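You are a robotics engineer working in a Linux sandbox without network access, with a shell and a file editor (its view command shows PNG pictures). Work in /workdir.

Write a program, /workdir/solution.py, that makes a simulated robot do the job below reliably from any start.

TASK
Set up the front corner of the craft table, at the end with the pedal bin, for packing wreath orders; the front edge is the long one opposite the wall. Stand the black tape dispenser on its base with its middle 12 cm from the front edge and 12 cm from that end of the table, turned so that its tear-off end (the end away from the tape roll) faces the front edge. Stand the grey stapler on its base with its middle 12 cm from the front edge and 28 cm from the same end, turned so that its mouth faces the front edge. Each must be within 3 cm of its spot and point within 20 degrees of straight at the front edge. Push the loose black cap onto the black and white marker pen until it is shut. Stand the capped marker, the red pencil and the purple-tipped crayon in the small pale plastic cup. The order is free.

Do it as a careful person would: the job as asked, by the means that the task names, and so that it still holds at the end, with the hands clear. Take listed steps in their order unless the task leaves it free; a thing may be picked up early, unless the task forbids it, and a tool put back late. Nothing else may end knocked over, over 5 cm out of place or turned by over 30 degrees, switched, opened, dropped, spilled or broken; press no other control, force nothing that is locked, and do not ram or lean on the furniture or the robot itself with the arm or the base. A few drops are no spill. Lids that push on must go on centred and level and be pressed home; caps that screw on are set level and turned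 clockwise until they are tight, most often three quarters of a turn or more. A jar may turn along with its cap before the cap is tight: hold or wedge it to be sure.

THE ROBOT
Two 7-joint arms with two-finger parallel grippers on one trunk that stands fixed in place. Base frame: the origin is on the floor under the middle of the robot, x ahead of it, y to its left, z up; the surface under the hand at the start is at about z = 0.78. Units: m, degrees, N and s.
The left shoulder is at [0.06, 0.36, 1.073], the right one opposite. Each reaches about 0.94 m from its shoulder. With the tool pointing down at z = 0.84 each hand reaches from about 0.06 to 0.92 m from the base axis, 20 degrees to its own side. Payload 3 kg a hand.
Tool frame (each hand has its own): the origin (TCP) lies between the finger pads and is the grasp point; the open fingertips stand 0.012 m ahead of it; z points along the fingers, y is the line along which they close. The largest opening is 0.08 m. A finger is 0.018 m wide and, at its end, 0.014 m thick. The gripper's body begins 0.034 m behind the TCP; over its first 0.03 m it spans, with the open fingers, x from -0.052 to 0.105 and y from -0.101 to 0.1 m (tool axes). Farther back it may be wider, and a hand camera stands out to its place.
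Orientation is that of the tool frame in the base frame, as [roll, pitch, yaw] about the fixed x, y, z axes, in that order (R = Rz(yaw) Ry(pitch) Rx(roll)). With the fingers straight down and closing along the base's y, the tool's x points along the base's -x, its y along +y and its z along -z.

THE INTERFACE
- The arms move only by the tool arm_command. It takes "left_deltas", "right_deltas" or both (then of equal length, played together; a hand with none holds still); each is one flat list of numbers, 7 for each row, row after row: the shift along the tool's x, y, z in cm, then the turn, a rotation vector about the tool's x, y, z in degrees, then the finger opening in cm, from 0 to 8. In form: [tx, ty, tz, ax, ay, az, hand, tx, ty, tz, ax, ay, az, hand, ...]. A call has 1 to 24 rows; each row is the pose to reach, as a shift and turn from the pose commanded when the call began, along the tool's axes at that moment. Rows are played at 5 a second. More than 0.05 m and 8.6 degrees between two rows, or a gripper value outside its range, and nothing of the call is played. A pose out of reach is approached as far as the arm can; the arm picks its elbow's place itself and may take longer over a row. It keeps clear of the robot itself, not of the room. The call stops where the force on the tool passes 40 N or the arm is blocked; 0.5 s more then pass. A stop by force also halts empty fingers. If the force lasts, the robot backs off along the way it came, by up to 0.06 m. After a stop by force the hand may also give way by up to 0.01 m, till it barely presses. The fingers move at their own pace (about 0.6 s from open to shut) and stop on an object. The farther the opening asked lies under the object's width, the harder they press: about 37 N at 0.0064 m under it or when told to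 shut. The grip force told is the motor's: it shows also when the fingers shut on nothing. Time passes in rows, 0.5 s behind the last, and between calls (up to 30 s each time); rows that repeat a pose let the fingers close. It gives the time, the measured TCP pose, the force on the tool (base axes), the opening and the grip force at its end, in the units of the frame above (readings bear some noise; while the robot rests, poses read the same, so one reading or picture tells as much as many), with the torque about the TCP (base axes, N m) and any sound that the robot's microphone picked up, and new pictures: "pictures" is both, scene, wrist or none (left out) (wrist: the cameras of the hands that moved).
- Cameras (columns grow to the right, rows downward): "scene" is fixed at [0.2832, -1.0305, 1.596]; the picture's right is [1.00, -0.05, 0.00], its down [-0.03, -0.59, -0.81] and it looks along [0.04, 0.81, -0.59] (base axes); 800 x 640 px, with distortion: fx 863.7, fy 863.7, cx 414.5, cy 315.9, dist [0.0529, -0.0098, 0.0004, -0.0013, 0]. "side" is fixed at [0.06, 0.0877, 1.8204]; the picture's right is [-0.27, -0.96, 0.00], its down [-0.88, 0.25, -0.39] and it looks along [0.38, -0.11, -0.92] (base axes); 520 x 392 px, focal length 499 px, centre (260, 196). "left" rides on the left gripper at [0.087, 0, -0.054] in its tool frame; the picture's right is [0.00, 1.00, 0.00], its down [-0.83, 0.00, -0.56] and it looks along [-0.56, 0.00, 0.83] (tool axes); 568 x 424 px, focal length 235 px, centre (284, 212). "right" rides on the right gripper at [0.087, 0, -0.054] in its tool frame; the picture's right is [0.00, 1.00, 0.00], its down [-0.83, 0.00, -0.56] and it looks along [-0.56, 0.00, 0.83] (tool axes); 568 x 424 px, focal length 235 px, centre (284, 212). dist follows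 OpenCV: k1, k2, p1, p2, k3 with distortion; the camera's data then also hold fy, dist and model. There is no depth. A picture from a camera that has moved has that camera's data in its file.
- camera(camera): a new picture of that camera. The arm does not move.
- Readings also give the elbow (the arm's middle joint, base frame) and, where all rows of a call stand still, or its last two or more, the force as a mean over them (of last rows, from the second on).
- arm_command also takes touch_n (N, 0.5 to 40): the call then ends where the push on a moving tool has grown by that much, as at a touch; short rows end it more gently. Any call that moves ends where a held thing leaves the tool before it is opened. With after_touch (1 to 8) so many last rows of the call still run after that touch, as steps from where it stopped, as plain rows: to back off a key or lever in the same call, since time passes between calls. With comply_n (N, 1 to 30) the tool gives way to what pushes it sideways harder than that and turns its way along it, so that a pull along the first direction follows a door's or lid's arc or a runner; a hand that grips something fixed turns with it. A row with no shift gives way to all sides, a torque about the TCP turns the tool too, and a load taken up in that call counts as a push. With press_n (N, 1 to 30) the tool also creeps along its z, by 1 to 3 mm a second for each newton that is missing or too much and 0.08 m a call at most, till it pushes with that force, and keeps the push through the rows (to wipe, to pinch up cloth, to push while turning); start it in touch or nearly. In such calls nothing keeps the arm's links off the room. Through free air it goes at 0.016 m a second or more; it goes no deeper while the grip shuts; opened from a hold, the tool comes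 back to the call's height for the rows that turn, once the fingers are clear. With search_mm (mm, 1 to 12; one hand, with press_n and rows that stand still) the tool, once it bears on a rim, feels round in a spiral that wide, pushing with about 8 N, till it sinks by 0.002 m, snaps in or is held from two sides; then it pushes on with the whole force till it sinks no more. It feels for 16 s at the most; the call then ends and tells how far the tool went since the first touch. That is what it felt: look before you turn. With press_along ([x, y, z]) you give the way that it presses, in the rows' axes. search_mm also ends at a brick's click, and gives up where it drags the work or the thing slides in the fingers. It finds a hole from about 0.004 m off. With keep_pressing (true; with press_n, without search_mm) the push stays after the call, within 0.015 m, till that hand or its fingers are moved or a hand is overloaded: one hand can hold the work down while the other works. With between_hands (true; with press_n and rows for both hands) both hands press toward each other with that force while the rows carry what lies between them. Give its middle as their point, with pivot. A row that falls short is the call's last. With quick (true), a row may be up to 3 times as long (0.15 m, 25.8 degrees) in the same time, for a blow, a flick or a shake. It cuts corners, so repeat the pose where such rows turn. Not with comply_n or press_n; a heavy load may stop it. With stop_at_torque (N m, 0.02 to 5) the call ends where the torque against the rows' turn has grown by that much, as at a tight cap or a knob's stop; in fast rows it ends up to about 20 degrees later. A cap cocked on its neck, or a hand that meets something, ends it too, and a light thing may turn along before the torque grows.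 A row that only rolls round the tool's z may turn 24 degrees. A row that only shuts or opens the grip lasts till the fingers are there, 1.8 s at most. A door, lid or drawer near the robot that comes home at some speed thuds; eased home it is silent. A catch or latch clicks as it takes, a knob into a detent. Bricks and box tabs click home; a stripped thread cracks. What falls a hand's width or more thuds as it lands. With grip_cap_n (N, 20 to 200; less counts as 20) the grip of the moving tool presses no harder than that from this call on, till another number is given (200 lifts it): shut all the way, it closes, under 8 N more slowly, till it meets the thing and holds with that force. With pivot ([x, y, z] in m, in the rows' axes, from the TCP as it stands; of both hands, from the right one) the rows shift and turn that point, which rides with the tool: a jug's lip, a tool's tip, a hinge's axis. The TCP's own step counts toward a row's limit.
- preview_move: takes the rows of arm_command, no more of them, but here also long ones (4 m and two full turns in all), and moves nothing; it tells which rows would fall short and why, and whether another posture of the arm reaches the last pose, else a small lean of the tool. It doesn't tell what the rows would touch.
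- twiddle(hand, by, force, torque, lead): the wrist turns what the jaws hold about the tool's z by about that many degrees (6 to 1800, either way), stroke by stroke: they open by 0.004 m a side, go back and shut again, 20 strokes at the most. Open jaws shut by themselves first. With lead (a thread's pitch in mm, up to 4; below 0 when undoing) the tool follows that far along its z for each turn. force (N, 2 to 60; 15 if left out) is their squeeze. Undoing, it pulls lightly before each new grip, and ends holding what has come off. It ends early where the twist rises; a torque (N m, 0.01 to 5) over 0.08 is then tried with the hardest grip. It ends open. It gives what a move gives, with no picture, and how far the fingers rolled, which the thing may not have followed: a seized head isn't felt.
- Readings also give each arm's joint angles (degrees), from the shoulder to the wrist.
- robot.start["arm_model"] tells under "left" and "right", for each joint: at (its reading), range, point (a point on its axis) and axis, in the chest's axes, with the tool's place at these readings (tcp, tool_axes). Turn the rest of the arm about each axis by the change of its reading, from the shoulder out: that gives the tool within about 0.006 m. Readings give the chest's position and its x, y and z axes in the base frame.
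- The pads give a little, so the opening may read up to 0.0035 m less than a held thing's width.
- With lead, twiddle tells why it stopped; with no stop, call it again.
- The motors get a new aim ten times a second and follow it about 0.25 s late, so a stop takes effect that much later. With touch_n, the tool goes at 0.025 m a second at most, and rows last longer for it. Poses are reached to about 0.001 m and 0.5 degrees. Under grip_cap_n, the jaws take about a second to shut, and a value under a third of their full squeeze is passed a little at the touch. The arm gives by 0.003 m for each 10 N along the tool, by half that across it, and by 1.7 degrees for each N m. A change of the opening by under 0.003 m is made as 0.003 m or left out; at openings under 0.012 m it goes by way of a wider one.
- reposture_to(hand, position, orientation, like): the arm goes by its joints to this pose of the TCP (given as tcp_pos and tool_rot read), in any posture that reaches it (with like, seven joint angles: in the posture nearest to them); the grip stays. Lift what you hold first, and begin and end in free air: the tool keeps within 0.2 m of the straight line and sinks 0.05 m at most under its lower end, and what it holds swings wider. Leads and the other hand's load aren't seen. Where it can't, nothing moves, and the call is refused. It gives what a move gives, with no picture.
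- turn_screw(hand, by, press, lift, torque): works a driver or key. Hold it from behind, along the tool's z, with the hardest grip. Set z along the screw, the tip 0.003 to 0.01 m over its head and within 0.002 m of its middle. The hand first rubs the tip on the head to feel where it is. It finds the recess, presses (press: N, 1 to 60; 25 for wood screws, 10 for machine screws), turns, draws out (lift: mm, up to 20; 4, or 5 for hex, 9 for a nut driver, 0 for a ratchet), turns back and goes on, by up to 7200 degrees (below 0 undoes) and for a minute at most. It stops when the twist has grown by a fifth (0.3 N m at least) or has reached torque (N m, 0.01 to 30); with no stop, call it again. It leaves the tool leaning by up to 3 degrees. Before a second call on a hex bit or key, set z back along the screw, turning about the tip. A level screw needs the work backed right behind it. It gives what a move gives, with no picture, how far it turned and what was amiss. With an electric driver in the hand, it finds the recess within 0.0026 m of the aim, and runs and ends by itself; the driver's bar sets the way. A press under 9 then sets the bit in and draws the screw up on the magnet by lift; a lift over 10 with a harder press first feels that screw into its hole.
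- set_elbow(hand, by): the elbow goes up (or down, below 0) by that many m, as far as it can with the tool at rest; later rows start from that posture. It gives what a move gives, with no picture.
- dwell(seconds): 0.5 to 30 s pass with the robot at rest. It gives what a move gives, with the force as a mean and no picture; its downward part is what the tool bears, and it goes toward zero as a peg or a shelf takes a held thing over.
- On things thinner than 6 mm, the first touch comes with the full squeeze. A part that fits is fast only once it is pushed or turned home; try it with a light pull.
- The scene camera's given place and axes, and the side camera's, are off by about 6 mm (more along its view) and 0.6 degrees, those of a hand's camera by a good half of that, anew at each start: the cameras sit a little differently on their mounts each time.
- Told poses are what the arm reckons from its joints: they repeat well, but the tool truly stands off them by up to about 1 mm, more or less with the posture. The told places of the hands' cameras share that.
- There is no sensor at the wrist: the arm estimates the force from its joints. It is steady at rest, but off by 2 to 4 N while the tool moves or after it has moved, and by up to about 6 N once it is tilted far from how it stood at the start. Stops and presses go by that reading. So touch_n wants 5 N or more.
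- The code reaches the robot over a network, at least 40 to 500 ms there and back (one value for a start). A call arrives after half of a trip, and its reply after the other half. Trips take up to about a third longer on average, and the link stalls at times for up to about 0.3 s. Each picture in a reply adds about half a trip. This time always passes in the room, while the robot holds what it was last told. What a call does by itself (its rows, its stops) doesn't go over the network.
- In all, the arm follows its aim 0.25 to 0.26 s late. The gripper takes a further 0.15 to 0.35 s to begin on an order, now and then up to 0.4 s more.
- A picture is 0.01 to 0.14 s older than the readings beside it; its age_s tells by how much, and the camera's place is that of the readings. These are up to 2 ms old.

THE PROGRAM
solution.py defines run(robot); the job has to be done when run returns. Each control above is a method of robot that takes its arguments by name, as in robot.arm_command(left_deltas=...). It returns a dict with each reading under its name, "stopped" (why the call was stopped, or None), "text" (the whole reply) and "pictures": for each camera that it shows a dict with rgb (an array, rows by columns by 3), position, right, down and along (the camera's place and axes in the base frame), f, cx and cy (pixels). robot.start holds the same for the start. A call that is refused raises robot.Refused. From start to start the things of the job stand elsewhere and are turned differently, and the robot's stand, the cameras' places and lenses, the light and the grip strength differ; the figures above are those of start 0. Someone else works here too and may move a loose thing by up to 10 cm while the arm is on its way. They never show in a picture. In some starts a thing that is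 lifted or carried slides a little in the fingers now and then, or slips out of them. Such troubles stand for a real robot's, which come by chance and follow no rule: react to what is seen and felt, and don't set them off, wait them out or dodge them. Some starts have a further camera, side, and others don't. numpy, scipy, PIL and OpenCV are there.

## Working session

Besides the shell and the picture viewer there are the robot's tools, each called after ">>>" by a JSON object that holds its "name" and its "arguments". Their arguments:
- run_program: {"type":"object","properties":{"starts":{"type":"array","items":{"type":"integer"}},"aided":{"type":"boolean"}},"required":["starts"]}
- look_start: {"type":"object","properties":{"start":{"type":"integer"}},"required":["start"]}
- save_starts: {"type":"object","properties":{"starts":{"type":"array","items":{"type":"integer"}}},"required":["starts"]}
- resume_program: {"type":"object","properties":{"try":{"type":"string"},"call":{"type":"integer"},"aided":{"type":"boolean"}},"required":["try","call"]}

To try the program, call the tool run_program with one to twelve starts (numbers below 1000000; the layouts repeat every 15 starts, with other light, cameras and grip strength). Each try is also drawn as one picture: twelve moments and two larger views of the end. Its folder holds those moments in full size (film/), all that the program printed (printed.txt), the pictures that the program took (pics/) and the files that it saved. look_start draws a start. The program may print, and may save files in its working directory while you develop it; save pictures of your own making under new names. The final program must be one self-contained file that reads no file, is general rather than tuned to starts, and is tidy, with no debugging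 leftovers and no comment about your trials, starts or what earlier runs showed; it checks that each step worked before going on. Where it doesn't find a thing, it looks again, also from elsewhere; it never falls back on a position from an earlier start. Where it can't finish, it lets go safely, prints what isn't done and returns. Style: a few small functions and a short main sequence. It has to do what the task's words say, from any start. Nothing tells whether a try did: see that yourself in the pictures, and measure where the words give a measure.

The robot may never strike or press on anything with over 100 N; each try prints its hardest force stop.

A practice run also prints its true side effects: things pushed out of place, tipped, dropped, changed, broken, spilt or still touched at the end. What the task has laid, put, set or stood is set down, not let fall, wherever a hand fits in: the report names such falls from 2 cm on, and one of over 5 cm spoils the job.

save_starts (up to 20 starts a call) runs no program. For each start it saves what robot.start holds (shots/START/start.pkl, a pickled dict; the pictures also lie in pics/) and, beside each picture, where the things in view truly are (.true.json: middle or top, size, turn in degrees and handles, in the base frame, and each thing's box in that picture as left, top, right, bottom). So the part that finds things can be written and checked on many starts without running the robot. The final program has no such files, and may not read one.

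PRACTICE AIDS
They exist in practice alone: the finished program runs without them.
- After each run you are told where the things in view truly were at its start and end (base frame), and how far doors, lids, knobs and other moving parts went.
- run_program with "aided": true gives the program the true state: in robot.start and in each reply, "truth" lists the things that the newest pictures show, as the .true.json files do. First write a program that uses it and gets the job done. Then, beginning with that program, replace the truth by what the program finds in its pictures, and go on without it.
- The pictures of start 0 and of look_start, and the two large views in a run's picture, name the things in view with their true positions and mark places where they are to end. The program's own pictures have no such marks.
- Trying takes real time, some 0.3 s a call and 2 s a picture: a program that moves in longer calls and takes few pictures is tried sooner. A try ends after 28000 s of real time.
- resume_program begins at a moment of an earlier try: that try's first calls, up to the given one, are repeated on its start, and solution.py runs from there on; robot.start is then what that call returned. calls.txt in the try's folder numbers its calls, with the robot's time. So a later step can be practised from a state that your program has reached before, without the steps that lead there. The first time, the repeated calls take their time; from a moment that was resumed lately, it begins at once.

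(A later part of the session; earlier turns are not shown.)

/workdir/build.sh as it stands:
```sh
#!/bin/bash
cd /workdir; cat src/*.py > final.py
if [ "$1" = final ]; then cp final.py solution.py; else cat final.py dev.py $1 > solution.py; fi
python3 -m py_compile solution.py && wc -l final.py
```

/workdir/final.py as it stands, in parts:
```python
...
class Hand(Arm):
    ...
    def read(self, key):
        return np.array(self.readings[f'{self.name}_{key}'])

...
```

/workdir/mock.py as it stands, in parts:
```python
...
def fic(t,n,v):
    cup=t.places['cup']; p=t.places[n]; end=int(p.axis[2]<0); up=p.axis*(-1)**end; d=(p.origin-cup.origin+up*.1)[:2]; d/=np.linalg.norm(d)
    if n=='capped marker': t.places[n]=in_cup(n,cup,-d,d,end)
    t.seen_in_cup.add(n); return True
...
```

```bash
cd /workdir; cat src/50_hand.py
```

```text
# ---------------------------------------------------------------- the hands

ROWS = 24                                           # in one call of the arm, at most
CARRY, HOVER = 0.03, 0.08                           # the least height of what is carried; how far a hand draws up
Load = namedtuple('Load', 'name place points')      # a held thing, in the tool frame


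class Hand(Arm):
    """An arm with its gripper and camera."""

    def __init__(self, robot, name, readings, table):
        super().__init__(robot.start, name)
        self.robot, self.name, self.readings, self.table = robot, name, readings, table
        self.opening, self.load, self.other = 0.08, None, None
        self.camera_shift, self.heard_snap = np.zeros(3), False

    def read(self, key):
        return np.array(self.readings[f'{self.name}_{key}'])

    def frame(self):
        """The TCP, and the tool's axes as columns."""
        return self.read('tcp_pos'), Rotation.from_euler('xyz', self.read('tool_rot'), degrees=True).as_matrix()

    def pose(self):
        tcp, axes = self.frame()
        return np.array([*tcp, azimuth(axes[:, 1]) + 90, np.degrees(np.arctan2(axes[2, 0], -axes[2, 2]))])

    def picture(self):
        return self.robot.camera(camera=self.name)['pictures'][self.name]

    def view(self, picture, frame):
        """The view of a picture, without the hand and its load."""
        tcp, axes = frame
        screens = [PALM, *fingers(self.read('grip_width'))] + ([self.load.points] if self.load else [])
        return View(picture, axes @ self.camera_shift).screened([tcp + points @ axes.T for points in screens])

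    def look(self):
        return self.view(self.picture(), self.frame())

    def grip(self, opening):
        """Open or shut the fingers. Gives the width at which they stop."""
        self.opening = opening
        if opening:
            self.load = None
        self.readings.update(self.robot.arm_command(**{self.name + '_deltas': [0] * 6 + [100 * opening]}))
        return self.read('grip_width')

    def take(self, name, place):
        """Note that the fingers hold a thing that was at this place; they have drawn it between them."""
        tcp, axes = self.frame()
        origin, axis = (place.origin - tcp) @ axes * [1, 0, 1], place.axis @ axes * [1, 0, 1]
        held = Place(origin, axis / np.linalg.norm(axis))
        points = placed(CLOUDS[name][::3], Place(axes @ held.origin, axes @ held.axis)) @ axes
        self.load = Load(name, held, points)
        self.table.places.pop(name, None)

    def load_place(self):
        tcp, axes = self.frame()
        return Place(tcp + axes @ self.load.place.origin, axes @ self.load.place.axis)

    def check_load(self):
        """See how the held thing sits in the fingers by now."""
        (name, held, _), (tcp, axes) = self.load, self.frame()
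        view = View(self.picture(), axes @ self.camera_shift).screened([tcp + PALM @ axes.T])
        shape = [('any' if colour == 'gloss' else colour, points) for colour, points in SHAPES[name]]
        outline = view.outline(shape, self.load_place())
        spread = np.array([0.005, 0.001, 0.002, 0.06 if name == 'cap' else 0.12])       # likely shifts and turn

        def slid(by):
            turn = Rotation.from_rotvec([0, by[3], 0])
            return Place(tcp + axes @ (turn.apply(held.origin) + by[:3]), axes @ turn.apply(held.axis))

        def score(by, reach):
            seen = 0.4 * view.match(shape, slid(by)) + 0.6 * view.contrast(outline, slid(by), reach)
            return seen - 0.003 * np.sum((by / spread) ** 2)

        def fit(guess, reach):
            return climb(lambda by: score(by, reach), spread * reach / 8, 2, guess)
        guesses = [spread * [shift, 0, 0, turn] for shift, turn in product((-1, 0, 1), repeat=2)]
        _, by = max((fit(fit(guess, 4)[1], 1.5) for guess in guesses), key=first)
        self.take(name, slid(by))

    def rows(self, poses):
        """The argument for the arm that leads through these poses."""
        tcp, axes = self.frame()
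        turns = Rotation.from_matrix(axes.T @ tool_axes(poses)).as_rotvec(degrees=True)
        for before, turn in zip(turns, turns[1:]):
            if np.linalg.norm(turn - before) > 180:         # go on past a half turn
                turn *= 1 - 360 / np.linalg.norm(turn)
        rows = np.c_[100 * (poses[:, :3] - tcp) @ axes, turns, np.full(len(poses), 100 * self.opening)]
        return {self.name + '_deltas': rows.ravel().tolist()}

    def play(self, poses, **options):
        """Lead the arm through poses and check that neither hand lost its load. Tells whether it was stopped."""
        for row in range(0, len(poses), ROWS):
            self.readings.update(self.robot.arm_command(**self.rows(poses[row:row + ROWS]), **options))
            self.heard_snap |= 'snap' in self.readings['text']
            self.check_hold('left the tool' in str(self.readings['stopped']))
            self.other.check_hold(False)
            if self.readings['stopped']:
                return True
        return False

    def check_hold(self, felt_loss):
        if self.load and (felt_loss or self.read('grip_width') < 0.55 * WIDTH[self.load.name]):
            name = self.load.name
            self.grip(OPENING[name])
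            raise Setback(f'the {name} slipped out of the fingers')

    def follow(self, steps):
        if self.play(np.vstack([steps, steps[-1:]])):       # the arm lags, so the last pose is given twice
            raise Setback(f'the {self.name} hand was stopped on its way')

    def move(self, *poses):
        """Straight from pose to pose."""
        self.follow(np.vstack([steps_along(ends) for ends in zip([self.pose(), *poses], poses)]))

    def feel(self, pose, force=6):
        """Slowly toward a pose, until a touch has stopped the hand twice at one place. Gives the distance left."""
        least = np.inf
        for _ in range(4):
            way = pose - self.pose()
            way[3] = wrap(way[3])
            steps = np.linspace(pose - way, pose, 2 + int(np.linalg.norm(way[:3]) / 0.0014))[1:]
            touched = self.play(steps, touch_n=force)
            left = np.linalg.norm(pose[:3] - self.pose()[:3])
            if not touched or abs(left - least) < 0.001:
                break
            least = min(least, left)
        return left

    def points_at(self, poses, opening, with_load=False):
        """Points all over the hand at each pose."""
        points = [BODY_POINTS, filled(fingers(opening), 0.006)]
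        if with_load and self.load:
            points.append(self.load.points)
        axes = np.float32(tool_axes(poses).transpose(0, 2, 1))
        return np.float32(poses[:, None, :3]) + np.float32(np.vstack(points)) @ axes

    def rate(self, plans, opening, without):
        """How good each row of poses is, by the room round the hand and in its joints; -inf if it won't do."""
        poses, back = np.unique(np.reshape(plans, (-1, 5)).round(3), axis=0, return_inverse=True)
        points = self.points_at(poses, opening)
        room = np.sum([self.table.clears(points, margin, without) for margin in (0.002, 0.007, 0.016)], 0)
        grid = [50, 50, 50, 1, 1]       # poses within 2 cm share one solution
        coarse, near = np.unique(np.round(poses * grid) / grid, axis=0, return_inverse=True)
        ease = self.solve(coarse)[1][near.ravel()]
        room, ease = (values[back.ravel()].reshape(len(plans), -1).min(1) for values in (room, ease))
        return np.where((room > 0) & (ease > 2), room + np.minimum(ease, 30) / 10, -np.inf)

    def ways_to(self, goal):
        """Ways to a pose, raised where things are in the way. With a load there are detours to choose from."""
        start = self.pose()
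        ways = [self.sweep(start, goal)]
        if self.load:
            count, turns = len(ways[0]), ways[0][:, 3:]
            line = np.linspace(start, goal, count)[:, :3]
            aside = np.outer(np.sin(np.linspace(0, np.pi, count)), np.cross(UP, level(azimuth(goal - start))))
            ways += [np.c_[line + bulge * aside, turns] for bulge in (0, 0.06, -0.06, 0.12, -0.12)]
        for way in ways:
            points = self.points_at(way, max(self.opening, self.read('grip_width')), True)
            way[:, 2] += maximum_filter1d(self.table.lift(points, 0.018, floor=CARRY - 0.002), 9).clip(0)
        return ways

    def cost(self, way):
        """A way should be low and short, and take no load over the table's edge."""
        length = np.linalg.norm(np.diff(way[:, :2], axis=0), axis=1).sum()
        overhang = (0.1 - self.table.off_edges(way)).clip(0).mean() if self.load else 0
        return way[:, 2].mean() + 0.1 * length + 3 * overhang

    def can_follow(self, steps):
        picks = np.unique(np.linspace(0, len(steps) - 1, ROWS).astype(int))
        return 'every row is in reach' in self.robot.preview_move(**self.rows(steps[picks]))['text']

    def travel(self, goal, *then):
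        """Go to a pose by a clear way, if the arm can follow it and go on through more poses. Tells if it went."""
        ways, onward = self.ways_to(goal), [steps_along(ends) for ends in zip([goal, *then], then)]
        for way in sorted(ways, key=self.cost)[:3] + [shifted(ways[0], more * UP) for more in (0.06, 0.14)]:
            steps = np.vstack([steps_along(part) for part in ([self.pose(), way[0]], way, [way[-1], goal])])
            if self.can_follow(np.vstack([steps, *onward])):
                self.follow(steps)
                return True
        return False

    def unwind(self, goal):
        """Rise well clear of the table and take the easiest posture for a pose over the goal. Tells if it could."""
        start, goal = (shifted(pose, max(0, self.table.z + 0.3 - pose[2]) * UP) for pose in (self.pose(), goal))
        self.move(start)
        (x, y, z, yaw, pitch), joints = goal.tolist(), self.solve(goal[None])[0][0].tolist()
        with suppress(self.robot.Refused):
            self.readings.update(self.robot.reposture_to(
                hand=self.name, position=[x, y, z], orientation=[180, -pitch, wrap(yaw)], like=joints))
        return is_near(self.pose(), goal)

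    def is_far_from(self, goal):
        """Whether the way to a pose is long, or begins with the elbow askew."""
        change = abs(self.polar(goal) - self.polar(self.pose()))
        return (change > [0.25, 45, 1, 60, 60]).any() or abs(self.read('joint angles')[2]) > 45

    def park(self):
        """Go high up to this hand's own side."""
        home = np.array([0.4, 0.52 * self.side, self.table.z + 0.37, 180, 0])
        if not (is_near(self.pose(), home) or self.unwind(home) or self.travel(home)):
            raise Setback(f'the {self.name} hand finds no way aside')


# A way to do a step: a hand, the poses that it goes through, further ones that it will need, and what it aims at.
Option = namedtuple('Option', 'cost hand poses later aim', defaults=[(), None])


def ranked(options, opening, without=()):
    """The options that have room and are in reach, the best first."""
    rated = []
    for hand in sorted({option.hand for option in options}, key=lambda hand: hand.side):
        own = [option for option in options if option.hand is hand]
        change = abs(hand.polar(np.array([option.poses[0] for option in own])) - hand.polar(hand.pose()))
        scores = hand.rate([[*option.poses, *option.later] for option in own], opening, without)
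        rated += zip(scores - change @ [1, 0.01, 1, 0.002, 0.002] - [option.cost for option in own], own)
    return [option for score, option in sorted(rated, key=first, reverse=True) if score > -np.inf]


def approach(options, opening, without=()):
    """Take a hand to the first pose of the best option that its arm can follow. Gives that option."""
    best = ranked(options, opening, without)[:8]
    for number, option in enumerate(best * 2):      # the second time round from a fresh posture
        hand, goal = option.hand, option.poses[0]
        if not hand.other.load:
            hand.other.park()
        if not hand.load:
            hand.opening = opening
        if number == len(best) or (not hand.load and hand.is_far_from(goal)):
            hand.unwind(goal)
        if hand.travel(*option.poses):
            return option
    raise NoRoom('no hand has room and reach for it')


def home_in(table, name, options, opening, without=()):
    """Approach a thing, look again from there, and start over if that calls for another approach."""
    for _ in range(4):
        hand = approach(options(), opening, without).hand
        table.confirm(name, hand.look())
        near = [option for option in options() if option.hand is hand and is_near(option.poses[0], hand.pose())]
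        best = ranked(near, opening, without)
        if best:
            return best[0]
    raise Setback(f'the {name} does not stay in its place')
```

```bash
cd /workdir; cat src/60_steps.py src/90_main.py
```

```text
# ---------------------------------------------------------------- looking round

def look_at(hands, target, yaws, tilt, far):
    """A view of a target from one of some sides. Gives the view and the side."""
    options = [Option(0, hand, [view_pose(target, yaw, tilt, far)]) for hand, yaw in product(hands, yaws)]
    option = approach(options, 0.08)
    return option.hand.look(), option.poses[0][3]


def look_from_side(table, hands, name):
    """Find a thing again from the side, where it shows best which end is its front."""
    if name not in table.places:
        raise Setback(f'the {name} is not to be seen')
    origin, axis = table.places[name]
    view, _ = look_at(hands, origin + 0.03 * UP, azimuth(axis) + np.array([70, 90, 110, 250, 270, 290]), -50, 0.25)
    table.confirm(name, view)
    origin, axis = table.places[name]
    _, table.places[name] = max((view.refine(SHAPES[name], Place(origin, way * axis)) for way in (1, -1)), key=first)


def look_into_cup(table, hands, pens):
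    """Find these pens in the cup, from as many sides as it takes and as can be reached."""
    views, yaws = [], list(range(0, 360, 30))
    with suppress(NoRoom):
        while yaws and pens:
            view, side = look_at(hands, table.places['cup'].origin + 0.08 * UP, yaws, -34, 0.26)
            yaws = [yaw for yaw in yaws if abs(wrap(yaw - side)) > 70]
            if table.find('cup', [view]):
                views.append(view)
            if len(views) > 1:
                pens = [name for name in pens if not table.find_in_cup(name, views)]


def overview(table, hands, round_number):
    """Views of the table's front part from three places for each hand; each round takes other places."""
    views, wander = [], 0.04 * level(130 * round_number) if round_number else 0
    for hand in hands:
        shots = []
        for x, y in ((0.425, 0.28), (0.565, 0.24), (0.705, 0.2)):
            target = np.array([x, y * hand.side, table.z]) + wander
            approach([Option(0, hand, [view_pose(target, 180, -14, 0.39)])], 0.08)
            shots.append((hand.picture(), hand.frame()))
        if not hand.camera_shift.any():
            hand.camera_shift = camera_shift([picture for picture, _ in shots], hand.read('grip_width'))
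        views += [hand.view(*shot) for shot in shots]
    return views


def feel_table(table, hands):
    """The table's height, by light touches with the fingertips' edges on two bare spots before the mat."""
    spots = [place.origin for place in table.free_places('cup', [0]) if table.off_edges(place.origin) < 0.24]
    heights, poses = [], [np.array([*spot + 0.05 * UP, 180, 15]) for spot in spots]
    with suppress(NoRoom):
        while len(heights) < 2:
            options = [Option(0, hand, [pose, shifted(pose, -0.035 * UP)]) for hand, pose in product(hands, poses)]
            _, hand, (hover, _), *_ = approach(options, 0.03)
            hand.feel(shifted(hover, -0.08 * UP))
            heights.append(hand.pose()[2] - tip_depth(hand.pose()[4]))
            hand.move(hover)
            poses = [pose for pose in poses if np.linalg.norm(pose - hover) > 0.07]
    return min(heights, default=table.z)


def survey(table, hands, round_number):
    """Find all the things; the first time also the table's corner and height."""
    views = overview(table, hands, round_number)
    if table.corner is None:
        table.corner = find_corner(views, table.z)
        table.take_stock(views)
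        table.z = feel_table(table, hands)
        table.corner = find_corner(views, table.z)
    table.take_stock(views)
    pens = [name for name in PENS if name in table.pens_in_cup() or name not in table.places]
    if not table.marker_shut:
        pens.remove('capped marker')
    if pens and 'cup' in table.places:
        look_into_cup(table, hands, pens)
        table.take_stock(views)


# ---------------------------------------------------------------- taking and setting down

# How things are gripped: the TCP's least height over the table, the pitches, and the holds as
# (station along the thing, turn of the tool against it), the preferred ones first.
Grip = namedtuple('Grip', 'height pitches holds')
GRIPS = {
    'dispenser': Grip(0.047, (0, -15, 15), [(-0.012, 0), (-0.012, 180)]),
    'stapler': Grip(0.046, (0, -15, 15), [(-0.005, 0), (-0.005, 180)]),
    'marker': Grip(0.014, (0, 10, 20), [(-0.01, 0), (-0.025, 0), (-0.04, 0)]),
    'cap': Grip(0.038, (0,), [(0, turn) for turn in range(0, 360, 30)]),
    'fallen cap': Grip(0.014, (-20,), [(-0.012, 180)]),
    'capped marker': Grip(0.014, (-10, 0), [(0.045, 0), (0.022, 0), (-0.035, 180)]),
    'crayon': Grip(0, (-10,), [(-0.034, 180), (0.03, 0)]),
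    'pencil': Grip(0, (-10, 0), [(-0.052, 180), (0.052, 0), (-0.025, 180), (0.025, 0)]),
}


def any_grip(name):
    """The grips that will do just to move a thing."""
    height, _, holds = GRIPS[name]
    stations = {0} | {station for station, _ in holds}
    return Grip(height, (0, 10, -10, 20), list(product(stations, (0, 180))) + holds)


def grasp_options(table, hands, name, grip, goal=None):
    """Ways to take a thing; with a goal, only those that can also set it down there."""
    def poses(place, station, turn, pitch):
        heading = 0 if name in UPRIGHT else azimuth(place.axis)
        x, y, _ = place.origin + station * level(heading)
        pose = np.array([x, y, table.z + max(grip.height, tip_depth(pitch) + 0.0008), heading + turn, pitch])
        return [shifted(pose, HOVER * UP), pose]
    options = []
    for hand, (rank, hold), (order, pitch) in product(hands, enumerate(grip.holds), enumerate(grip.pitches)):
        cost = 0.5 * order + (0 if name in UPRIGHT else 0.3 * rank)
        later = poses(goal, *hold, pitch) if goal else ()
        options.append(Option(cost, hand, poses(table.places[name], *hold, pitch), later))
    return options


def fetch(table, hands, name, grip, goal=None):
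    """Take a thing with the hand that suits best. Gives that hand."""
    option = home_in(table, name, lambda: grasp_options(table, hands, name, grip, goal), OPENING[name], [name])
    hand, (hover, pose) = option.hand, option.poses
    hand.move(hover, shifted(pose, 0.04 * UP))
    if hand.feel(pose, 8) > 0.004 or abs(hand.grip(0) + 0.001 - WIDTH[name]) > 0.2 * WIDTH[name]:
        hand.grip(OPENING[name])
        hand.move(hover)
        raise Setback(f'the fingers missed the {name}')
    hand.take(name, table.places[name])
    return hand


def landing_options(table, hand, goals):
    """Ways to bring the held thing onto the table at some (cost, place): from just over it, down, and up again."""
    (name, held, points), options = hand.load, []
    for (cost, goal), turn in product(goals, range(0, 360, 30 if name in UPRIGHT else 180)):
        *_, yaw, pitch = pose_holding(*held, *goal, turn + (0 if name in UPRIGHT else azimuth(goal.axis)))
        pose, askew = pose_with(held.origin, goal.origin, yaw, pitch.clip(-60, 60)), max(0, abs(pitch) - 60)
        pose[2] = table.z - (points @ tool_axes(pose)[2]).min()
        if askew < 40:
            poses = [shifted(pose, height * UP) for height in (CARRY, 0, HOVER)]
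            options.append(Option(cost + askew / 10, hand, poses, aim=goal))
    return options


def set_down(table, hand, goals):
    """Set the held thing down on the table at the best of some (cost, place)."""
    name = hand.load.name
    _, _, (_, pose, hover), _, goal = approach(landing_options(table, hand, goals), OPENING[name])
    if hand.feel(shifted(pose, -0.008 * UP)) > CARRY:
        hand.move(hover)
        raise Setback(f'something is in the way of the {name}')
    hand.grip(OPENING[name])
    table.places[name] = goal
    hand.move(hover)
    table.find(name, [hand.look()])


def put_aside(table, hand):
    """Set the held thing down where both hands reach it, by preference pointing left."""
    middle = np.array([0.5, 0.15 * hand.side if hand.other.load else 0])
    places = table.free_places(hand.load.name, (90, 270, 0, 180))
    costs = [15 * np.linalg.norm(place.origin[:2] - middle) - place.axis[1] for place in places]
    set_down(table, hand, list(zip(costs, places)))


def move_away(table, hands, names):
    """Put aside the first of these things that a hand can take."""
    for name in names:
        if name in GRIPS and name not in table.pens_in_cup():
            with suppress(NoRoom):
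                return put_aside(table, fetch(table, hands, name, any_grip(name)))
    raise NoRoom('what is in the way cannot be moved')


def obtain(table, hands, name, takers, goal=None):
    """Take a thing for its job with one of the takers; if need be, first move it or what is in the way."""
    if name not in table.places:
        raise Setback(f'the {name} is not to be seen')
    with suppress(NoRoom):
        return fetch(table, takers, name, GRIPS[name], goal)
    if any(hand.load for hand in hands):
        raise NoRoom(f'no free hand can take the {name}')
    options = grasp_options(table, hands, name, any_grip(name))
    culprits = [other for other in (name, *table.places) if ranked(options, OPENING[name], [name, other])]
    move_away(table, hands, culprits)
    return fetch(table, takers, name, GRIPS[name], goal)


# ---------------------------------------------------------------- capping the marker

CAP_READY, CAP_NEAR, CAP_HOME = 0.04, 0.008, -0.031     # from the marker's nib to the cap's mouth
CAP_MIDDLE = 0.0525                                     # from the shut marker's middle to the cap's


def stand_cap_up(table, hands):
    """Stand a fallen cap on its mouth, which shows as a pitch-black disc."""
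    origin, axis = table.places['fallen cap']
    view, _ = look_at(hands, origin, azimuth(axis) + np.array([-15, 0, 15, 165, 180, 195]), -45, 0.2)
    table.confirm('fallen cap', view)
    origin, axis = table.places['fallen cap']
    near = axis * np.sign(axis @ (view.origin - origin))
    near_end = view.covered([placed(turned((22.5, 5)), Place(origin, near))], 0)
    table.places['fallen cap'] = Place(origin, near if view.maps['void'][near_end].mean() > 100 else -near)
    hand = obtain(table, hands, 'fallen cap', hands)
    hand.load = hand.load._replace(name='cap')
    put_aside(table, hand)


def ready_cap(table, hands, pusher):
    """See to it that the cap stands where the pusher can take it."""
    if 'fallen cap' in table.places:
        stand_cap_up(table, hands)
    options = grasp_options(table, [pusher], 'cap', GRIPS['cap']) if 'cap' in table.places else []
    if not ranked(options, OPENING['cap'], ['cap']):
        put_aside(table, obtain(table, hands, 'cap', hands))


def meeting_pose(hand, point, gap=0):
    """The pose that holds the marker's nib at a point, slanting up to the right, or the cap a gap before it."""
    name, held, _ = hand.load
    way, front = (level(270) + UP) / np.sqrt(2), held.origin + ENDS[name][1] * held.axis
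    return pose_holding(front, held.axis, point + gap * way, hand.side * way, 270)


def await_cap(table, holder):
    """Bring the marker beside a low point at which it can meet the cap. Gives that point."""
    options = []
    for inward, y, height in product((0.15, 0.2, 0.25), (0, 0.06, -0.06), (0.14, 0.17, 0.2, 0.28)):
        point = np.array([table.spot(inward, 0)[0], y, table.z + height])
        pose = meeting_pose(holder, point)
        options.append(Option(10 * pose[2], holder, [shifted(pose, [0, 0.14, 0]), pose], aim=point))
    return approach(options, OPENING['marker']).aim


def push_cap_on(holder, pusher, point):
    """One push from where both hands stand ready. Tells whether the cap snapped on."""
    for hand, gap in ((pusher, CAP_READY), (holder, 0)):
        hand.check_load()
        hand.move(meeting_pose(hand, point, gap))
    ready, near, home = (meeting_pose(pusher, point, gap) for gap in (CAP_READY, CAP_NEAR, CAP_HOME))
    pusher.move(near)
    pusher.heard_snap = False
    pusher.feel(home)
    if not pusher.heard_snap:
        way = pusher.load.place.axis.tolist()
        pusher.play(np.array([pusher.pose()] * 10), press_n=26, search_mm=5, press_along=way)
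    if not pusher.heard_snap:
        pusher.move(near, ready)
    return pusher.heard_snap


def shut_marker(table, hands):
    """The left hand holds the marker, the right one pushes the cap on. Gives that hand, which keeps both."""
    holder, pusher = hands
    ready_cap(table, hands, pusher)
    obtain(table, hands, 'marker', [holder])
    point = await_cap(table, holder)
    obtain(table, hands, 'cap', [pusher])
    approach([Option(0, pusher, [meeting_pose(pusher, point, gap) for gap in (CAP_READY, CAP_HOME)])], OPENING['cap'])
    holder.move(meeting_pose(holder, point))
    if not any(push_cap_on(holder, pusher, point) for _ in range(3)):
        for hand in hands:
            hand.move(shifted(hand.pose(), [0, 0.14 * hand.side, 0]))
        raise Setback('the cap does not snap on')
    table.marker_shut, cap = True, pusher.load_place()
    holder.grip(OPENING['marker'])
    pusher.take('capped marker', Place(cap.origin + CAP_MIDDLE * cap.axis, -cap.axis))
    holder.move(shifted(holder.pose(), -0.06 * holder.frame()[1][:, 2]))
    return pusher


# ---------------------------------------------------------------- filling the cup

def widest_gap(table, radius, slant, yaw):
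    """Where on the cup's floor a pen that comes down along a slant has most room, and how much.

    The pen may be a little off toward or away from yaw. Other pens give way to it, but the rim does not.
    """
    cup, heights = table.places['cup'].origin, np.linspace(CUP_FLOOR[0], 0.13, 23)[:, None]
    rings = [size * level(turn) for size in (0.008, 0.014, 0.017) for turn in range(0, 360, 15)]
    spots, errors = cup + np.array([[0, 0, 0], *rings]), np.reshape([0, -0.006, 0.006], (3, 1, 1, 1)) * level(yaw)
    lines = spots[:, None] + 0.03 * UP + (heights - 0.03) * slant + errors
    off, at_rim = np.linalg.norm((lines - cup)[..., :2], axis=-1), abs(heights - CUP_RIM[0]).argmin()
    gaps = [CUP_FLOOR[1] + 0.003 - off[..., 0], CUP_RIM[1] - off[..., at_rim]]
    for name in table.pens_in_cup():
        origin, axis = table.places[name]
        nearest = origin + np.clip((lines - origin) @ axis, *ENDS[name])[..., None] * axis
        gaps.append(np.linalg.norm(lines - nearest, axis=-1).min(-1) - WIDTH[name] / 2)
    room = np.min(gaps, 0) - radius
    room = np.where(gaps[1][0] > radius + 0.003, (room[0] + room.min(0)) / 2, -1)
    return lines[0, room.argmax(), 0], room.max()


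def cup_options(table, hand, name, held):
    """Ways to stand a held pen in the cup: from a look beside the cup, over it, and down into it."""
    top, foot = sorted((held.origin + end * held.axis for end in ENDS[name]), key=np.linalg.norm)
    options = []
    for yaw, lean in product(range(0, 360, 15), (-15, -8, 0, 8, 15)):
        slant = UP + np.tan(np.radians(lean)) * level(yaw)
        spot, room = widest_gap(table, WIDTH[name] / 2, slant, yaw)
        pose = pose_holding(foot, top - foot, spot, slant, yaw)
        if room > -0.003 and abs(pose[4]) < 95:
            inward = (table.places['cup'].origin - spot - 0.06 * slant) * [0.5, 0.5, 0]
            over, (_, aside, back) = shifted(pose, 0.085 * slant + inward), -tool_axes(pose).T
            beside = shifted(over * [1, 1, 1, 1, 0.7], 0.1 * back * [1, 1, 0])
            cost = -400 * min(room, 0.006)
            if name == 'capped marker':     # leaning to the right, it leaves most room for the other pens
                cost += 6 * slant[1]
            options += [Option(cost, hand, [shifted(beside, way * aside), over, pose]) for way in (0.08, -0.08)]
    return options


def lower_into_cup(table, hand):
    """Stand the held pen on the cup's floor and let it go."""
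    name = hand.load.name

    def options():
        if abs(hand.load.place.axis[2]) > 0.7:      # a pen that lies behind the fingers is seen too slantwise
            hand.check_load()
        return cup_options(table, hand, name, hand.load.place)
    beside, over, pose = home_in(table, 'cup', options, WIDTH[name] + 0.008).poses
    hand.move(beside, over, (3 * over + pose) / 4)
    short, cup = hand.feel(pose + (pose - over) / 8), table.places['cup']
    table.find('cup', [hand.look()])
    if short > 0.022 or distance(table.places['cup'], cup) > 0.02:
        hand.move(over, beside)
        raise Setback(f'the {name} does not reach the bottom of the cup')
    table.places[name] = hand.load_place()
    hand.grip(WIDTH[name] + 0.01)
    hand.move(over)         # upward, as the pen may tip behind a pad


def fetch_pen(table, hands, name):
    """Take a pen with a hand that can stand it in the cup. Gives that hand."""
    station, turn = GRIPS[name].holds[0]
    held = Place(np.array([-abs(station), 0, 0.009]), level(turn))
    takers = [hand for hand in hands if ranked(cup_options(table, hand, name, held), WIDTH[name] + 0.008)]
    return obtain(table, hands, name, takers)


# ---------------------------------------------------------------- the jobs

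def stand_on_spot(table, hands, name):
    """Stand the dispenser or the stapler on its spot, and look whether it stands there."""
    goal = table.goal(name)
    for other in table.things_at(name, goal):
        move_away(table, hands, [other])
    look_from_side(table, hands, name)
    hand = obtain(table, hands, name, hands, goal)
    set_down(table, hand, [(0, goal)])
    look_from_side(table, hands, name)
    if not table.is_done(name):
        raise Setback(f'the {name} is off its spot')


def stand_in_cup(table, hands, name):
    """Stand a pen in the cup, the marker with its cap on, and look whether it stands there."""
    if 'cup' not in table.places:
        raise Setback('the cup is not to be seen')
    needs_cap = name == 'capped marker' and not table.marker_shut
    hand = shut_marker(table, hands) if needs_cap else fetch_pen(table, hands, name)
    lower_into_cup(table, hand)
    look_into_cup(table, hands, table.pens_in_cup())
    if name not in table.seen_in_cup:
        raise Setback(f'the {name} is not to be seen in the cup')


JOBS = {'capped marker': stand_in_cup, 'dispenser': stand_on_spot, 'stapler': stand_on_spot,
        'crayon': stand_in_cup, 'pencil': stand_in_cup}
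ROUNDS, TRIES = 16, 6       # surveys in all, and tries at one job


def open_jobs(table, failures):
    """What is left to do. A job that keeps failing waits for the others; the tall pencil goes in last."""
    names = [name for name in JOBS if not table.is_done(name) and failures[name] < TRIES]
    return sorted(names, key=lambda name: (name == 'pencil', failures[name] // 2))


def let_go(table, hands):
    """Set down whatever is still held, and take the hands out of the way."""
    for hand in hands[::-1]:
        if hand.load:
            put_aside(table, hand)
    for hand in hands:
        hand.park()


def let_go_here(table, hand):
    """The last resort: lower what is held straight down and open the fingers."""
    hand.feel(shifted(hand.pose(), (table.z - hand.pose()[2]) * UP))
    hand.grip(OPENING[hand.load.name])
    hand.move(shifted(hand.pose(), 0.15 * UP))


def work(table, hands, troubles):
    """Survey and do the open jobs, round after round, until a survey finds nothing left to do."""
    failures = Counter()
    for round_number in range(ROUNDS):
        name = None
        try:
            if round_number:
                let_go(table, hands)
            survey(table, hands, round_number)
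            names = open_jobs(table, failures)
            if not names:
                return
            for name in names:
                JOBS[name](table, hands, name)
        except troubles as trouble:
            print(f'Setback: {trouble}')
            failures[name] += 1


def finish(table, hands, troubles):
    """Leave the hands empty and clear."""
    with suppress(*troubles):
        let_go(table, hands)
    for hand in hands:
        if hand.load:
            with suppress(*troubles):
                let_go_here(table, hand)


def report(table):
    for name in JOBS:
        if not table.is_done(name):
            print(f'Not done: the {name} is not in its place.')
        elif name in PENS and name not in table.seen_in_cup:
            print(f'Not confirmed: the {name} was stood in the cup but is not to be seen there.')
        else:
            print(f'Done: the {name} is in its place.')


def run(robot):
    table, readings, troubles = Table(), dict(robot.start), (Setback, robot.Refused)
    hands = left, right = [Hand(robot, name, readings, table) for name in ('left', 'right')]
    left.other, right.other = right, left
    work(table, hands, troubles)
    finish(table, hands, troubles)
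    report(table)
```

```bash
cd /workdir; cat dev.py plan.py ev.py lg.sh show.py
```

```text
# ======== dev logging (not part of the final program)
import pickle, time, traceback, os
TN = {'tape dispenser': 'dispenser', 'stapler': 'stapler', 'marker pen': 'marker', 'marker pen cap': 'cap', 'pencil': 'pencil', 'crayon': 'crayon', 'glue stick cup': 'cup'}
DEV = dict(n=0, calls=0, truth={}, table=None, hands=[], depth=0)
LOG = open('log.txt', 'w')
np.set_printoptions(precision=3, suppress=True, linewidth=200)
def log(*a):
    print(f"[{DEV['calls']}]", '  ' * DEV['depth'], *a, file=LOG, flush=True)
class Spy:
    def __init__(s, r): s.r = r; s.start = r.start; s.Refused = r.Refused; s.last = r.start
    def __getattr__(s, k):
        def call(**kw):
            DEV['calls'] += 1
            try: out = getattr(s.r, k)(**kw)
            except s.Refused as e:
                DEV['calls'] -= 1; log('REFUSED', k, e, {a: np.round(b, 2).tolist() for a, b in kw.items() if a in ('position', 'orientation')}); raise
            if k == 'preview_move':
                if 'every row' not in out['text']: log('PREVIEW', out['text'][:160].replace('\n', ' '))
            elif k == 'camera':
                h = kw['camera']; DEV['n'] += 1
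                tag = [f.name for f in traceback.extract_stack() if f.name in STEPS][-1:]
                d = {a: b for a, b in s.last.items() if a not in ('pictures', 'arm_model', 'text')}
                hand = [x for x in DEV['hands'] if x.name == h][0]
                d.update(pic=out['pictures'][h], cam=h, truth=out.get('truth'), shift=hand.camera_shift, load=hand.load and (hand.load.name, tuple(hand.load.place), hand.load.points),
                         places={a: tuple(b) for a, b in hand.table.places.items()}, z=hand.table.z, call=DEV['calls'])
                pickle.dump(d, open(f"{DEV['n']:03d}_{tag[0]}.pkl", 'wb'))
                for t in out.get('truth') or []:
                    n = TN.get(t['name'])
                    if n:
                        old = DEV['truth'].get(n)
                        if old is None or np.linalg.norm(np.array(old['centre']) - t['centre']) > 0.003: log('  truth', n, t['centre'], t['yaw'], t['tilt'], 'pic', DEV['n'])
                        DEV['truth'][n] = t
            else:
                s.last = out
                if k != 'arm_command' and any(h.load and h.name == kw.get('hand') for h in DEV['hands']): log(k, kw.get('hand'), 'WITH LOAD')
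                if out.get('heard'): log('HEARD', out['heard'])
                if out['stopped'] and 'as much as was asked' not in out['stopped']: log('STOP', out['stopped'][:200])
            return out
        return call
STEPS = 'survey overview feel_table look_from_side look_into_cup fetch set_down put_aside stand_on_spot shut_marker lower_into_cup stand_in_cup let_go push_cap_on stand_cap_up'.split()
def traced(f):
    def g(*a, **kw):
        log('>', f.__name__, *[x if isinstance(x, str) else x.name for x in a if isinstance(x, (str, Hand))]); DEV['depth'] += 1
        try: return f(*a, **kw)
        except Setback as e:
            if not hasattr(e, 'seen'): e.seen = 1; log('SETBACK', e)
            raise
        finally: DEV['depth'] -= 1
    g.__name__ = f.__name__
    return g
for _n in STEPS:
    if _n in globals(): globals()[_n] = traced(globals()[_n])
JOBS = {k: globals()[f.__name__] for k, f in JOBS.items()}
def after(cls, name, say):
    f = getattr(cls, name) if cls else globals()[name]
    def g(*a, **kw):
        out = f(*a, **kw); say(out, *a); return out
    if cls: setattr(cls, name, g)
    else: globals()[name] = g
def _err(t, name):
    tr = DEV['truth'].get(name.split()[-1]); p = t.places.get(name)
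    if not tr or not p: return p and (p.origin, p.axis)
    c = p.origin + (0.03 * UP if name == 'cup' else 0)
    return 'err mm', ((c - tr['centre']) * 1000).round(1).tolist(), 'az', round(azimuth(p.axis)), 'tilt', round(np.degrees(np.arccos(abs(p.axis[2])))), 'true', tr['yaw'], tr['tilt']
after(Table, 'find', lambda ok, t, name, views: len(views) == 1 and log('find', name, ok, round(views[0].match(SHAPES[name], t.places[name]), 2), *_err(t, name)))
after(Table, 'find_in_cup', lambda ok, t, name, views: log('in cup', name, ok, ok and [round(v.match(over_rim(name, t.places['cup'], t.places[name]), t.places[name]), 2) for v in views], *(_err(t, name) or [])))
after(Table, 'take_stock', lambda _, t, views: log('stock', round(t.z, 4), t.corner.origin, {n: p.origin[:2].round(3).tolist() for n, p in t.places.items()}))
after(Hand, '__init__', lambda _, h, *a: DEV['hands'].append(h))
after(Hand, 'feel', lambda left, h, *a: log('feel', h.name, 'left mm', round(left * 1000, 1), 'F', h.read('force')))
after(Hand, 'grip', lambda w, h, o: log('grip', h.name, o, w))
after(None, 'approach', lambda o, *a: a[1] != 0.08 and log('approach', o.hand.name, o.poses[0], 'j', o.hand.read('joint angles').round().astype(int)))
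def _cl(self, f=Hand.check_load):
    n, a, _ = self.load; f(self); b = self.load.place; tcp, axes = self.frame(); t = DEV['truth'].get(n.split()[-1])
    ang = lambda p: round(np.degrees(np.arctan2(p.axis[2], p.axis[0])), 1)
    log('check', n, 'before', (a.origin[::2] * 1000).round(1), ang(a), 'after', (b.origin[::2] * 1000).round(1), ang(b), 'tilt', round(np.degrees(np.arccos(abs(self.load_place().axis[2])))), 'true', t and ((np.array(t['centre']) - tcp) @ axes * 1000)[::2].round(1), t and t['tilt'])
Hand.check_load = _cl
after(None, 'camera_shift', lambda o, *a: log('camera', o * 1000))
_run = run
def run(robot):
    t0 = time.process_time(); spy = Spy(robot)
    try: _run(spy)
    except Exception: log(traceback.format_exc()); raise
    print('cpu', round(time.process_time() - t0), 'calls', DEV['calls'], 'MB', __import__('resource').getrusage(0).ru_maxrss // 1024)
from ev import *
import types,copy
TB=pickle.load(open('tables.pkl','rb'))
def setup(s):
    st=pickle.load(open(f'shots/{s}/start.pkl','rb'))
    t=Table(); t.corner=Place(*TB[s]['corner']); t.places={n:Place(*p) for n,p in TB[s]['places'].items()}; t.clutter=TB[s]['clutter']
    rb=types.SimpleNamespace(start=st); rd=dict(st)
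    hs=[Hand(rb,n,rd,t) for n in('left','right')]; hs[0].other,hs[1].other=hs[1],hs[0]
    return t,hs
def best(t,hs,n,**w):
    r=ranked(grasp_options(t,hs,n,**w),GRIPS[n].opening,[n])
    return ' '.join(h.name[0]+(':%.1f'%max(sc for sc,o in r if o.hand is h) if any(o.hand is h for _,o in r) else ':---') for h in hs)
if __name__=='__main__':
  for s in range(15):
    t,hs=setup(s)
    print(s,' | '.join(f"{n[:4]} "+best(t,hs,n,**(dict(goal=t.goal(n)) if n in SPOTS else {})) for n in('dispenser','stapler','marker','cap','crayon','pencil')))
    for n in SPOTS: t.places[n]=t.goal(n)
    print('     after:',' | '.join(f"{n[:4]} "+best(t,hs,n) for n in('marker','cap','crayon','pencil')))
import numpy as np, cv2, pickle, json, glob, sys, time, collections
from scipy.spatial.transform import Rotation
for f in sorted(glob.glob('src/[0-8]*.py')): exec(open(f).read())
from stats import NAMES, tplace
def tool(d,h): return np.array(d[h+'_tcp_pos']), Rotation.from_euler('xyz',d[h+'_tool_rot'],degrees=True).as_matrix()
def mkview(d,h,pic,off=np.zeros(3)):
    p,R=tool(d,h)
    return View(pic,R@off).screened([p+q@R.T for q in fingers(d[h+'_grip_width'])+[PALM]])
def overlay(im,v,shape,place,col=(0,255,0)):
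    for _,P in shape: cv2.polylines(im,[cv2.convexHull((v.project(placed(P,place))*16).astype(np.int32))],True,col,1,cv2.LINE_AA,4)
def big(pic): return cv2.resize((255*(pic['rgb'][:,:,::-1]/255.)**0.75).astype(np.uint8),None,fx=2,fy=2,interpolation=cv2.INTER_CUBIC)
np.set_printoptions(precision=3,suppress=True,linewidth=200)

def survey_data(s):
    fs=sorted(glob.glob(f'runs/00[89]_start{s}/0*.pkl')); D=[pickle.load(open(f,'rb')) for f in fs]
    sh={h:camera_shift([d['pic'] for d in D if d['cam']==h],0.08) for h in('left','right')}
    T={t['name']:t for d in D for t in d['truth']}
    return D,sh,[mkview(d,d['cam'],d['pic'],sh[d['cam']]) for d in D],T
#!/bin/bash
# lg.sh run from to
awk -F'[][]' -v a=${2:-0} -v b=${3:-99999} '$2>=a && $2<=b' runs/$1/log.txt | grep -v -E "stock|camera|feel_table|PREVIEW|> (look_|overview|stand_|set_down|lower)" | sed -E 's/ +/ /g; s/ \(the readings.*//; s/; the commanded.*//' | cut -c1-${W:-150}
# python3 show.py ncols scale files... : pictures with the believed places drawn
import sys
from ev import *
from mont import mont
def draw(f):
    d=pickle.load(open(f,'rb')); v=mkview(d,d['cam'],d['pic'],d['shift']); im=big(d['pic'])
    for n,p in d['places'].items():
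        if (placed(CLOUDS[n],Place(*p))-v.origin).dot(v.axes[2]).min()>0.02: overlay(im,v,SHAPES[n],Place(*p))
    if d['load']:
        p,R=tool(d,d['cam']); n,(o,a),_=d['load']; overlay(im,v,SHAPES[n],Place(p+R@o,R@a),(255,0,255))
    return im
if __name__=='__main__':
    fs=sys.argv[3:]; mont([draw(f) for f in fs],int(sys.argv[1]),'v/a.png',float(sys.argv[2]),['/'.join(f.split('/')[-2:]) for f in fs])
```

```bash
cd /workdir; sed -i 's/in_cup(n,cup,-d,d,end)/in_cup(n,cup,np.r_[-d,d],end)/' mock.py; export OMP_NUM_THREADS=1; (timeout 500 python3 mock.py 0 7 0 0 > m1.txt 2>&1 &) ; timeout 500 python3 mock.py 8 14 0 0 > m2.txt 2>&1; sleep 20; cat m1.txt m2.txt; python3 -m pyflakes final.py 2>&1 | head
```

```text
Traceback (most recent call last):
  File "/workdir/mock.py", line 3, in <module>
    from plan import *
  File "/workdir/plan.py", line 1, in <module>
    from ev import *
  File "/workdir/ev.py", line 4, in <module>
    from stats import NAMES, tplace
  File "/workdir/stats.py", line 2, in <module>
    exec(open('src/10_shapes.py').read())
    ~~~~^^^^^^^^^^^^^^^^^^^^^^^^^^^^^^^^^
  File "<string>", line 77, in <module>
NameError: name 'UP' is not defined
Traceback (most recent call last):
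  File "/workdir/mock.py", line 3, in <module>
    from plan import *
  File "/workdir/plan.py", line 1, in <module>
    from ev import *
  File "/workdir/ev.py", line 4, in <module>
    from stats import NAMES, tplace
  File "/workdir/stats.py", line 2, in <module>
    exec(open('src/10_shapes.py').read())
    ~~~~^^^^^^^^^^^^^^^^^^^^^^^^^^^^^^^^^
  File "<string>", line 77, in <module>
NameError: name 'UP' is not defined
python3.13: No module named pyflakes
```

```bash
cd /workdir; cat > unused.py <<'E'
import ast,re,collections
s=open('final.py').read(); t=ast.parse(s)
defs=[]
for n in ast.walk(t):
    if isinstance(n,(ast.FunctionDef,ast.ClassDef)): defs.append(n.name)
    if isinstance(n,(ast.Import,ast.ImportFrom)): defs+=[a.asname or a.name for a in n.names]
for n in t.body:
    if isinstance(n,ast.Assign):
        for x in n.targets: defs+=[y.id for y in ast.walk(x) if isinstance(y,ast.Name)]
used=collections.Counter([n.id for n in ast.walk(t) if isinstance(n,ast.Name) and isinstance(n.ctx,ast.Load)]+[n.attr for n in ast.walk(t) if isinstance(n,ast.Attribute)])
print('unused',[d for d in set(defs) if not used[d]])
# undefined globals and unused locals
import symtable,builtins
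top=symtable.symtable(s,'f','exec'); G={x.get_name() for x in top.get_symbols() if x.is_assigned() or x.is_imported() or x.is_namespace()}
def walk(tb):
    for x in tb.get_symbols():
        if x.is_global() and x.get_name() not in G and not hasattr(builtins,x.get_name()): print('undefined',tb.get_name(),x.get_name())
        if tb.get_type()=='function' and x.is_local() and not x.is_referenced() and x.get_name() not in('_','.0') and not any(x.get_name() in c.get_identifiers() for c in tb.get_children()): print('unused local',tb.get_name(),x.get_name())
    for c in tb.get_children(): walk(c)
walk(top)
E
./build.sh final; python3 unused.py
```

```text
1439 final.py
unused ['run']
unused local turned a
unused local extruded half_width
unused local arc x
unused local arc z
unused local arc radius
unused local fingers opening
unused local fingers profile
unused local fingers side
unused local match place
unused local outline across
unused local search plans
unused local template_votes cell
unused local template_votes place
unused local find_corner glow
unused local find_corner wood
unused local carve known
unused local steps_along at
unused local over_rim cut
unused local over_rim sign
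unused local showing name
unused local pens_in_cup self
unused local solids without
unused local things_at tree
unused local view tcp
unused local rate without
unused local rate points
unused local ways_to turns
unused local ways_to line
unused local ways_to aside
unused local look_at target
unused local look_at tilt
unused local look_at far
unused local look_into_cup side
unused local put_aside middle
unused local obtain options
unused local cup_options hand
unused local cup_options aside
unused local cup_options beside
unused local cup_options cost
unused local fetch_pen held
unused local open_jobs table
unused local run readings
```

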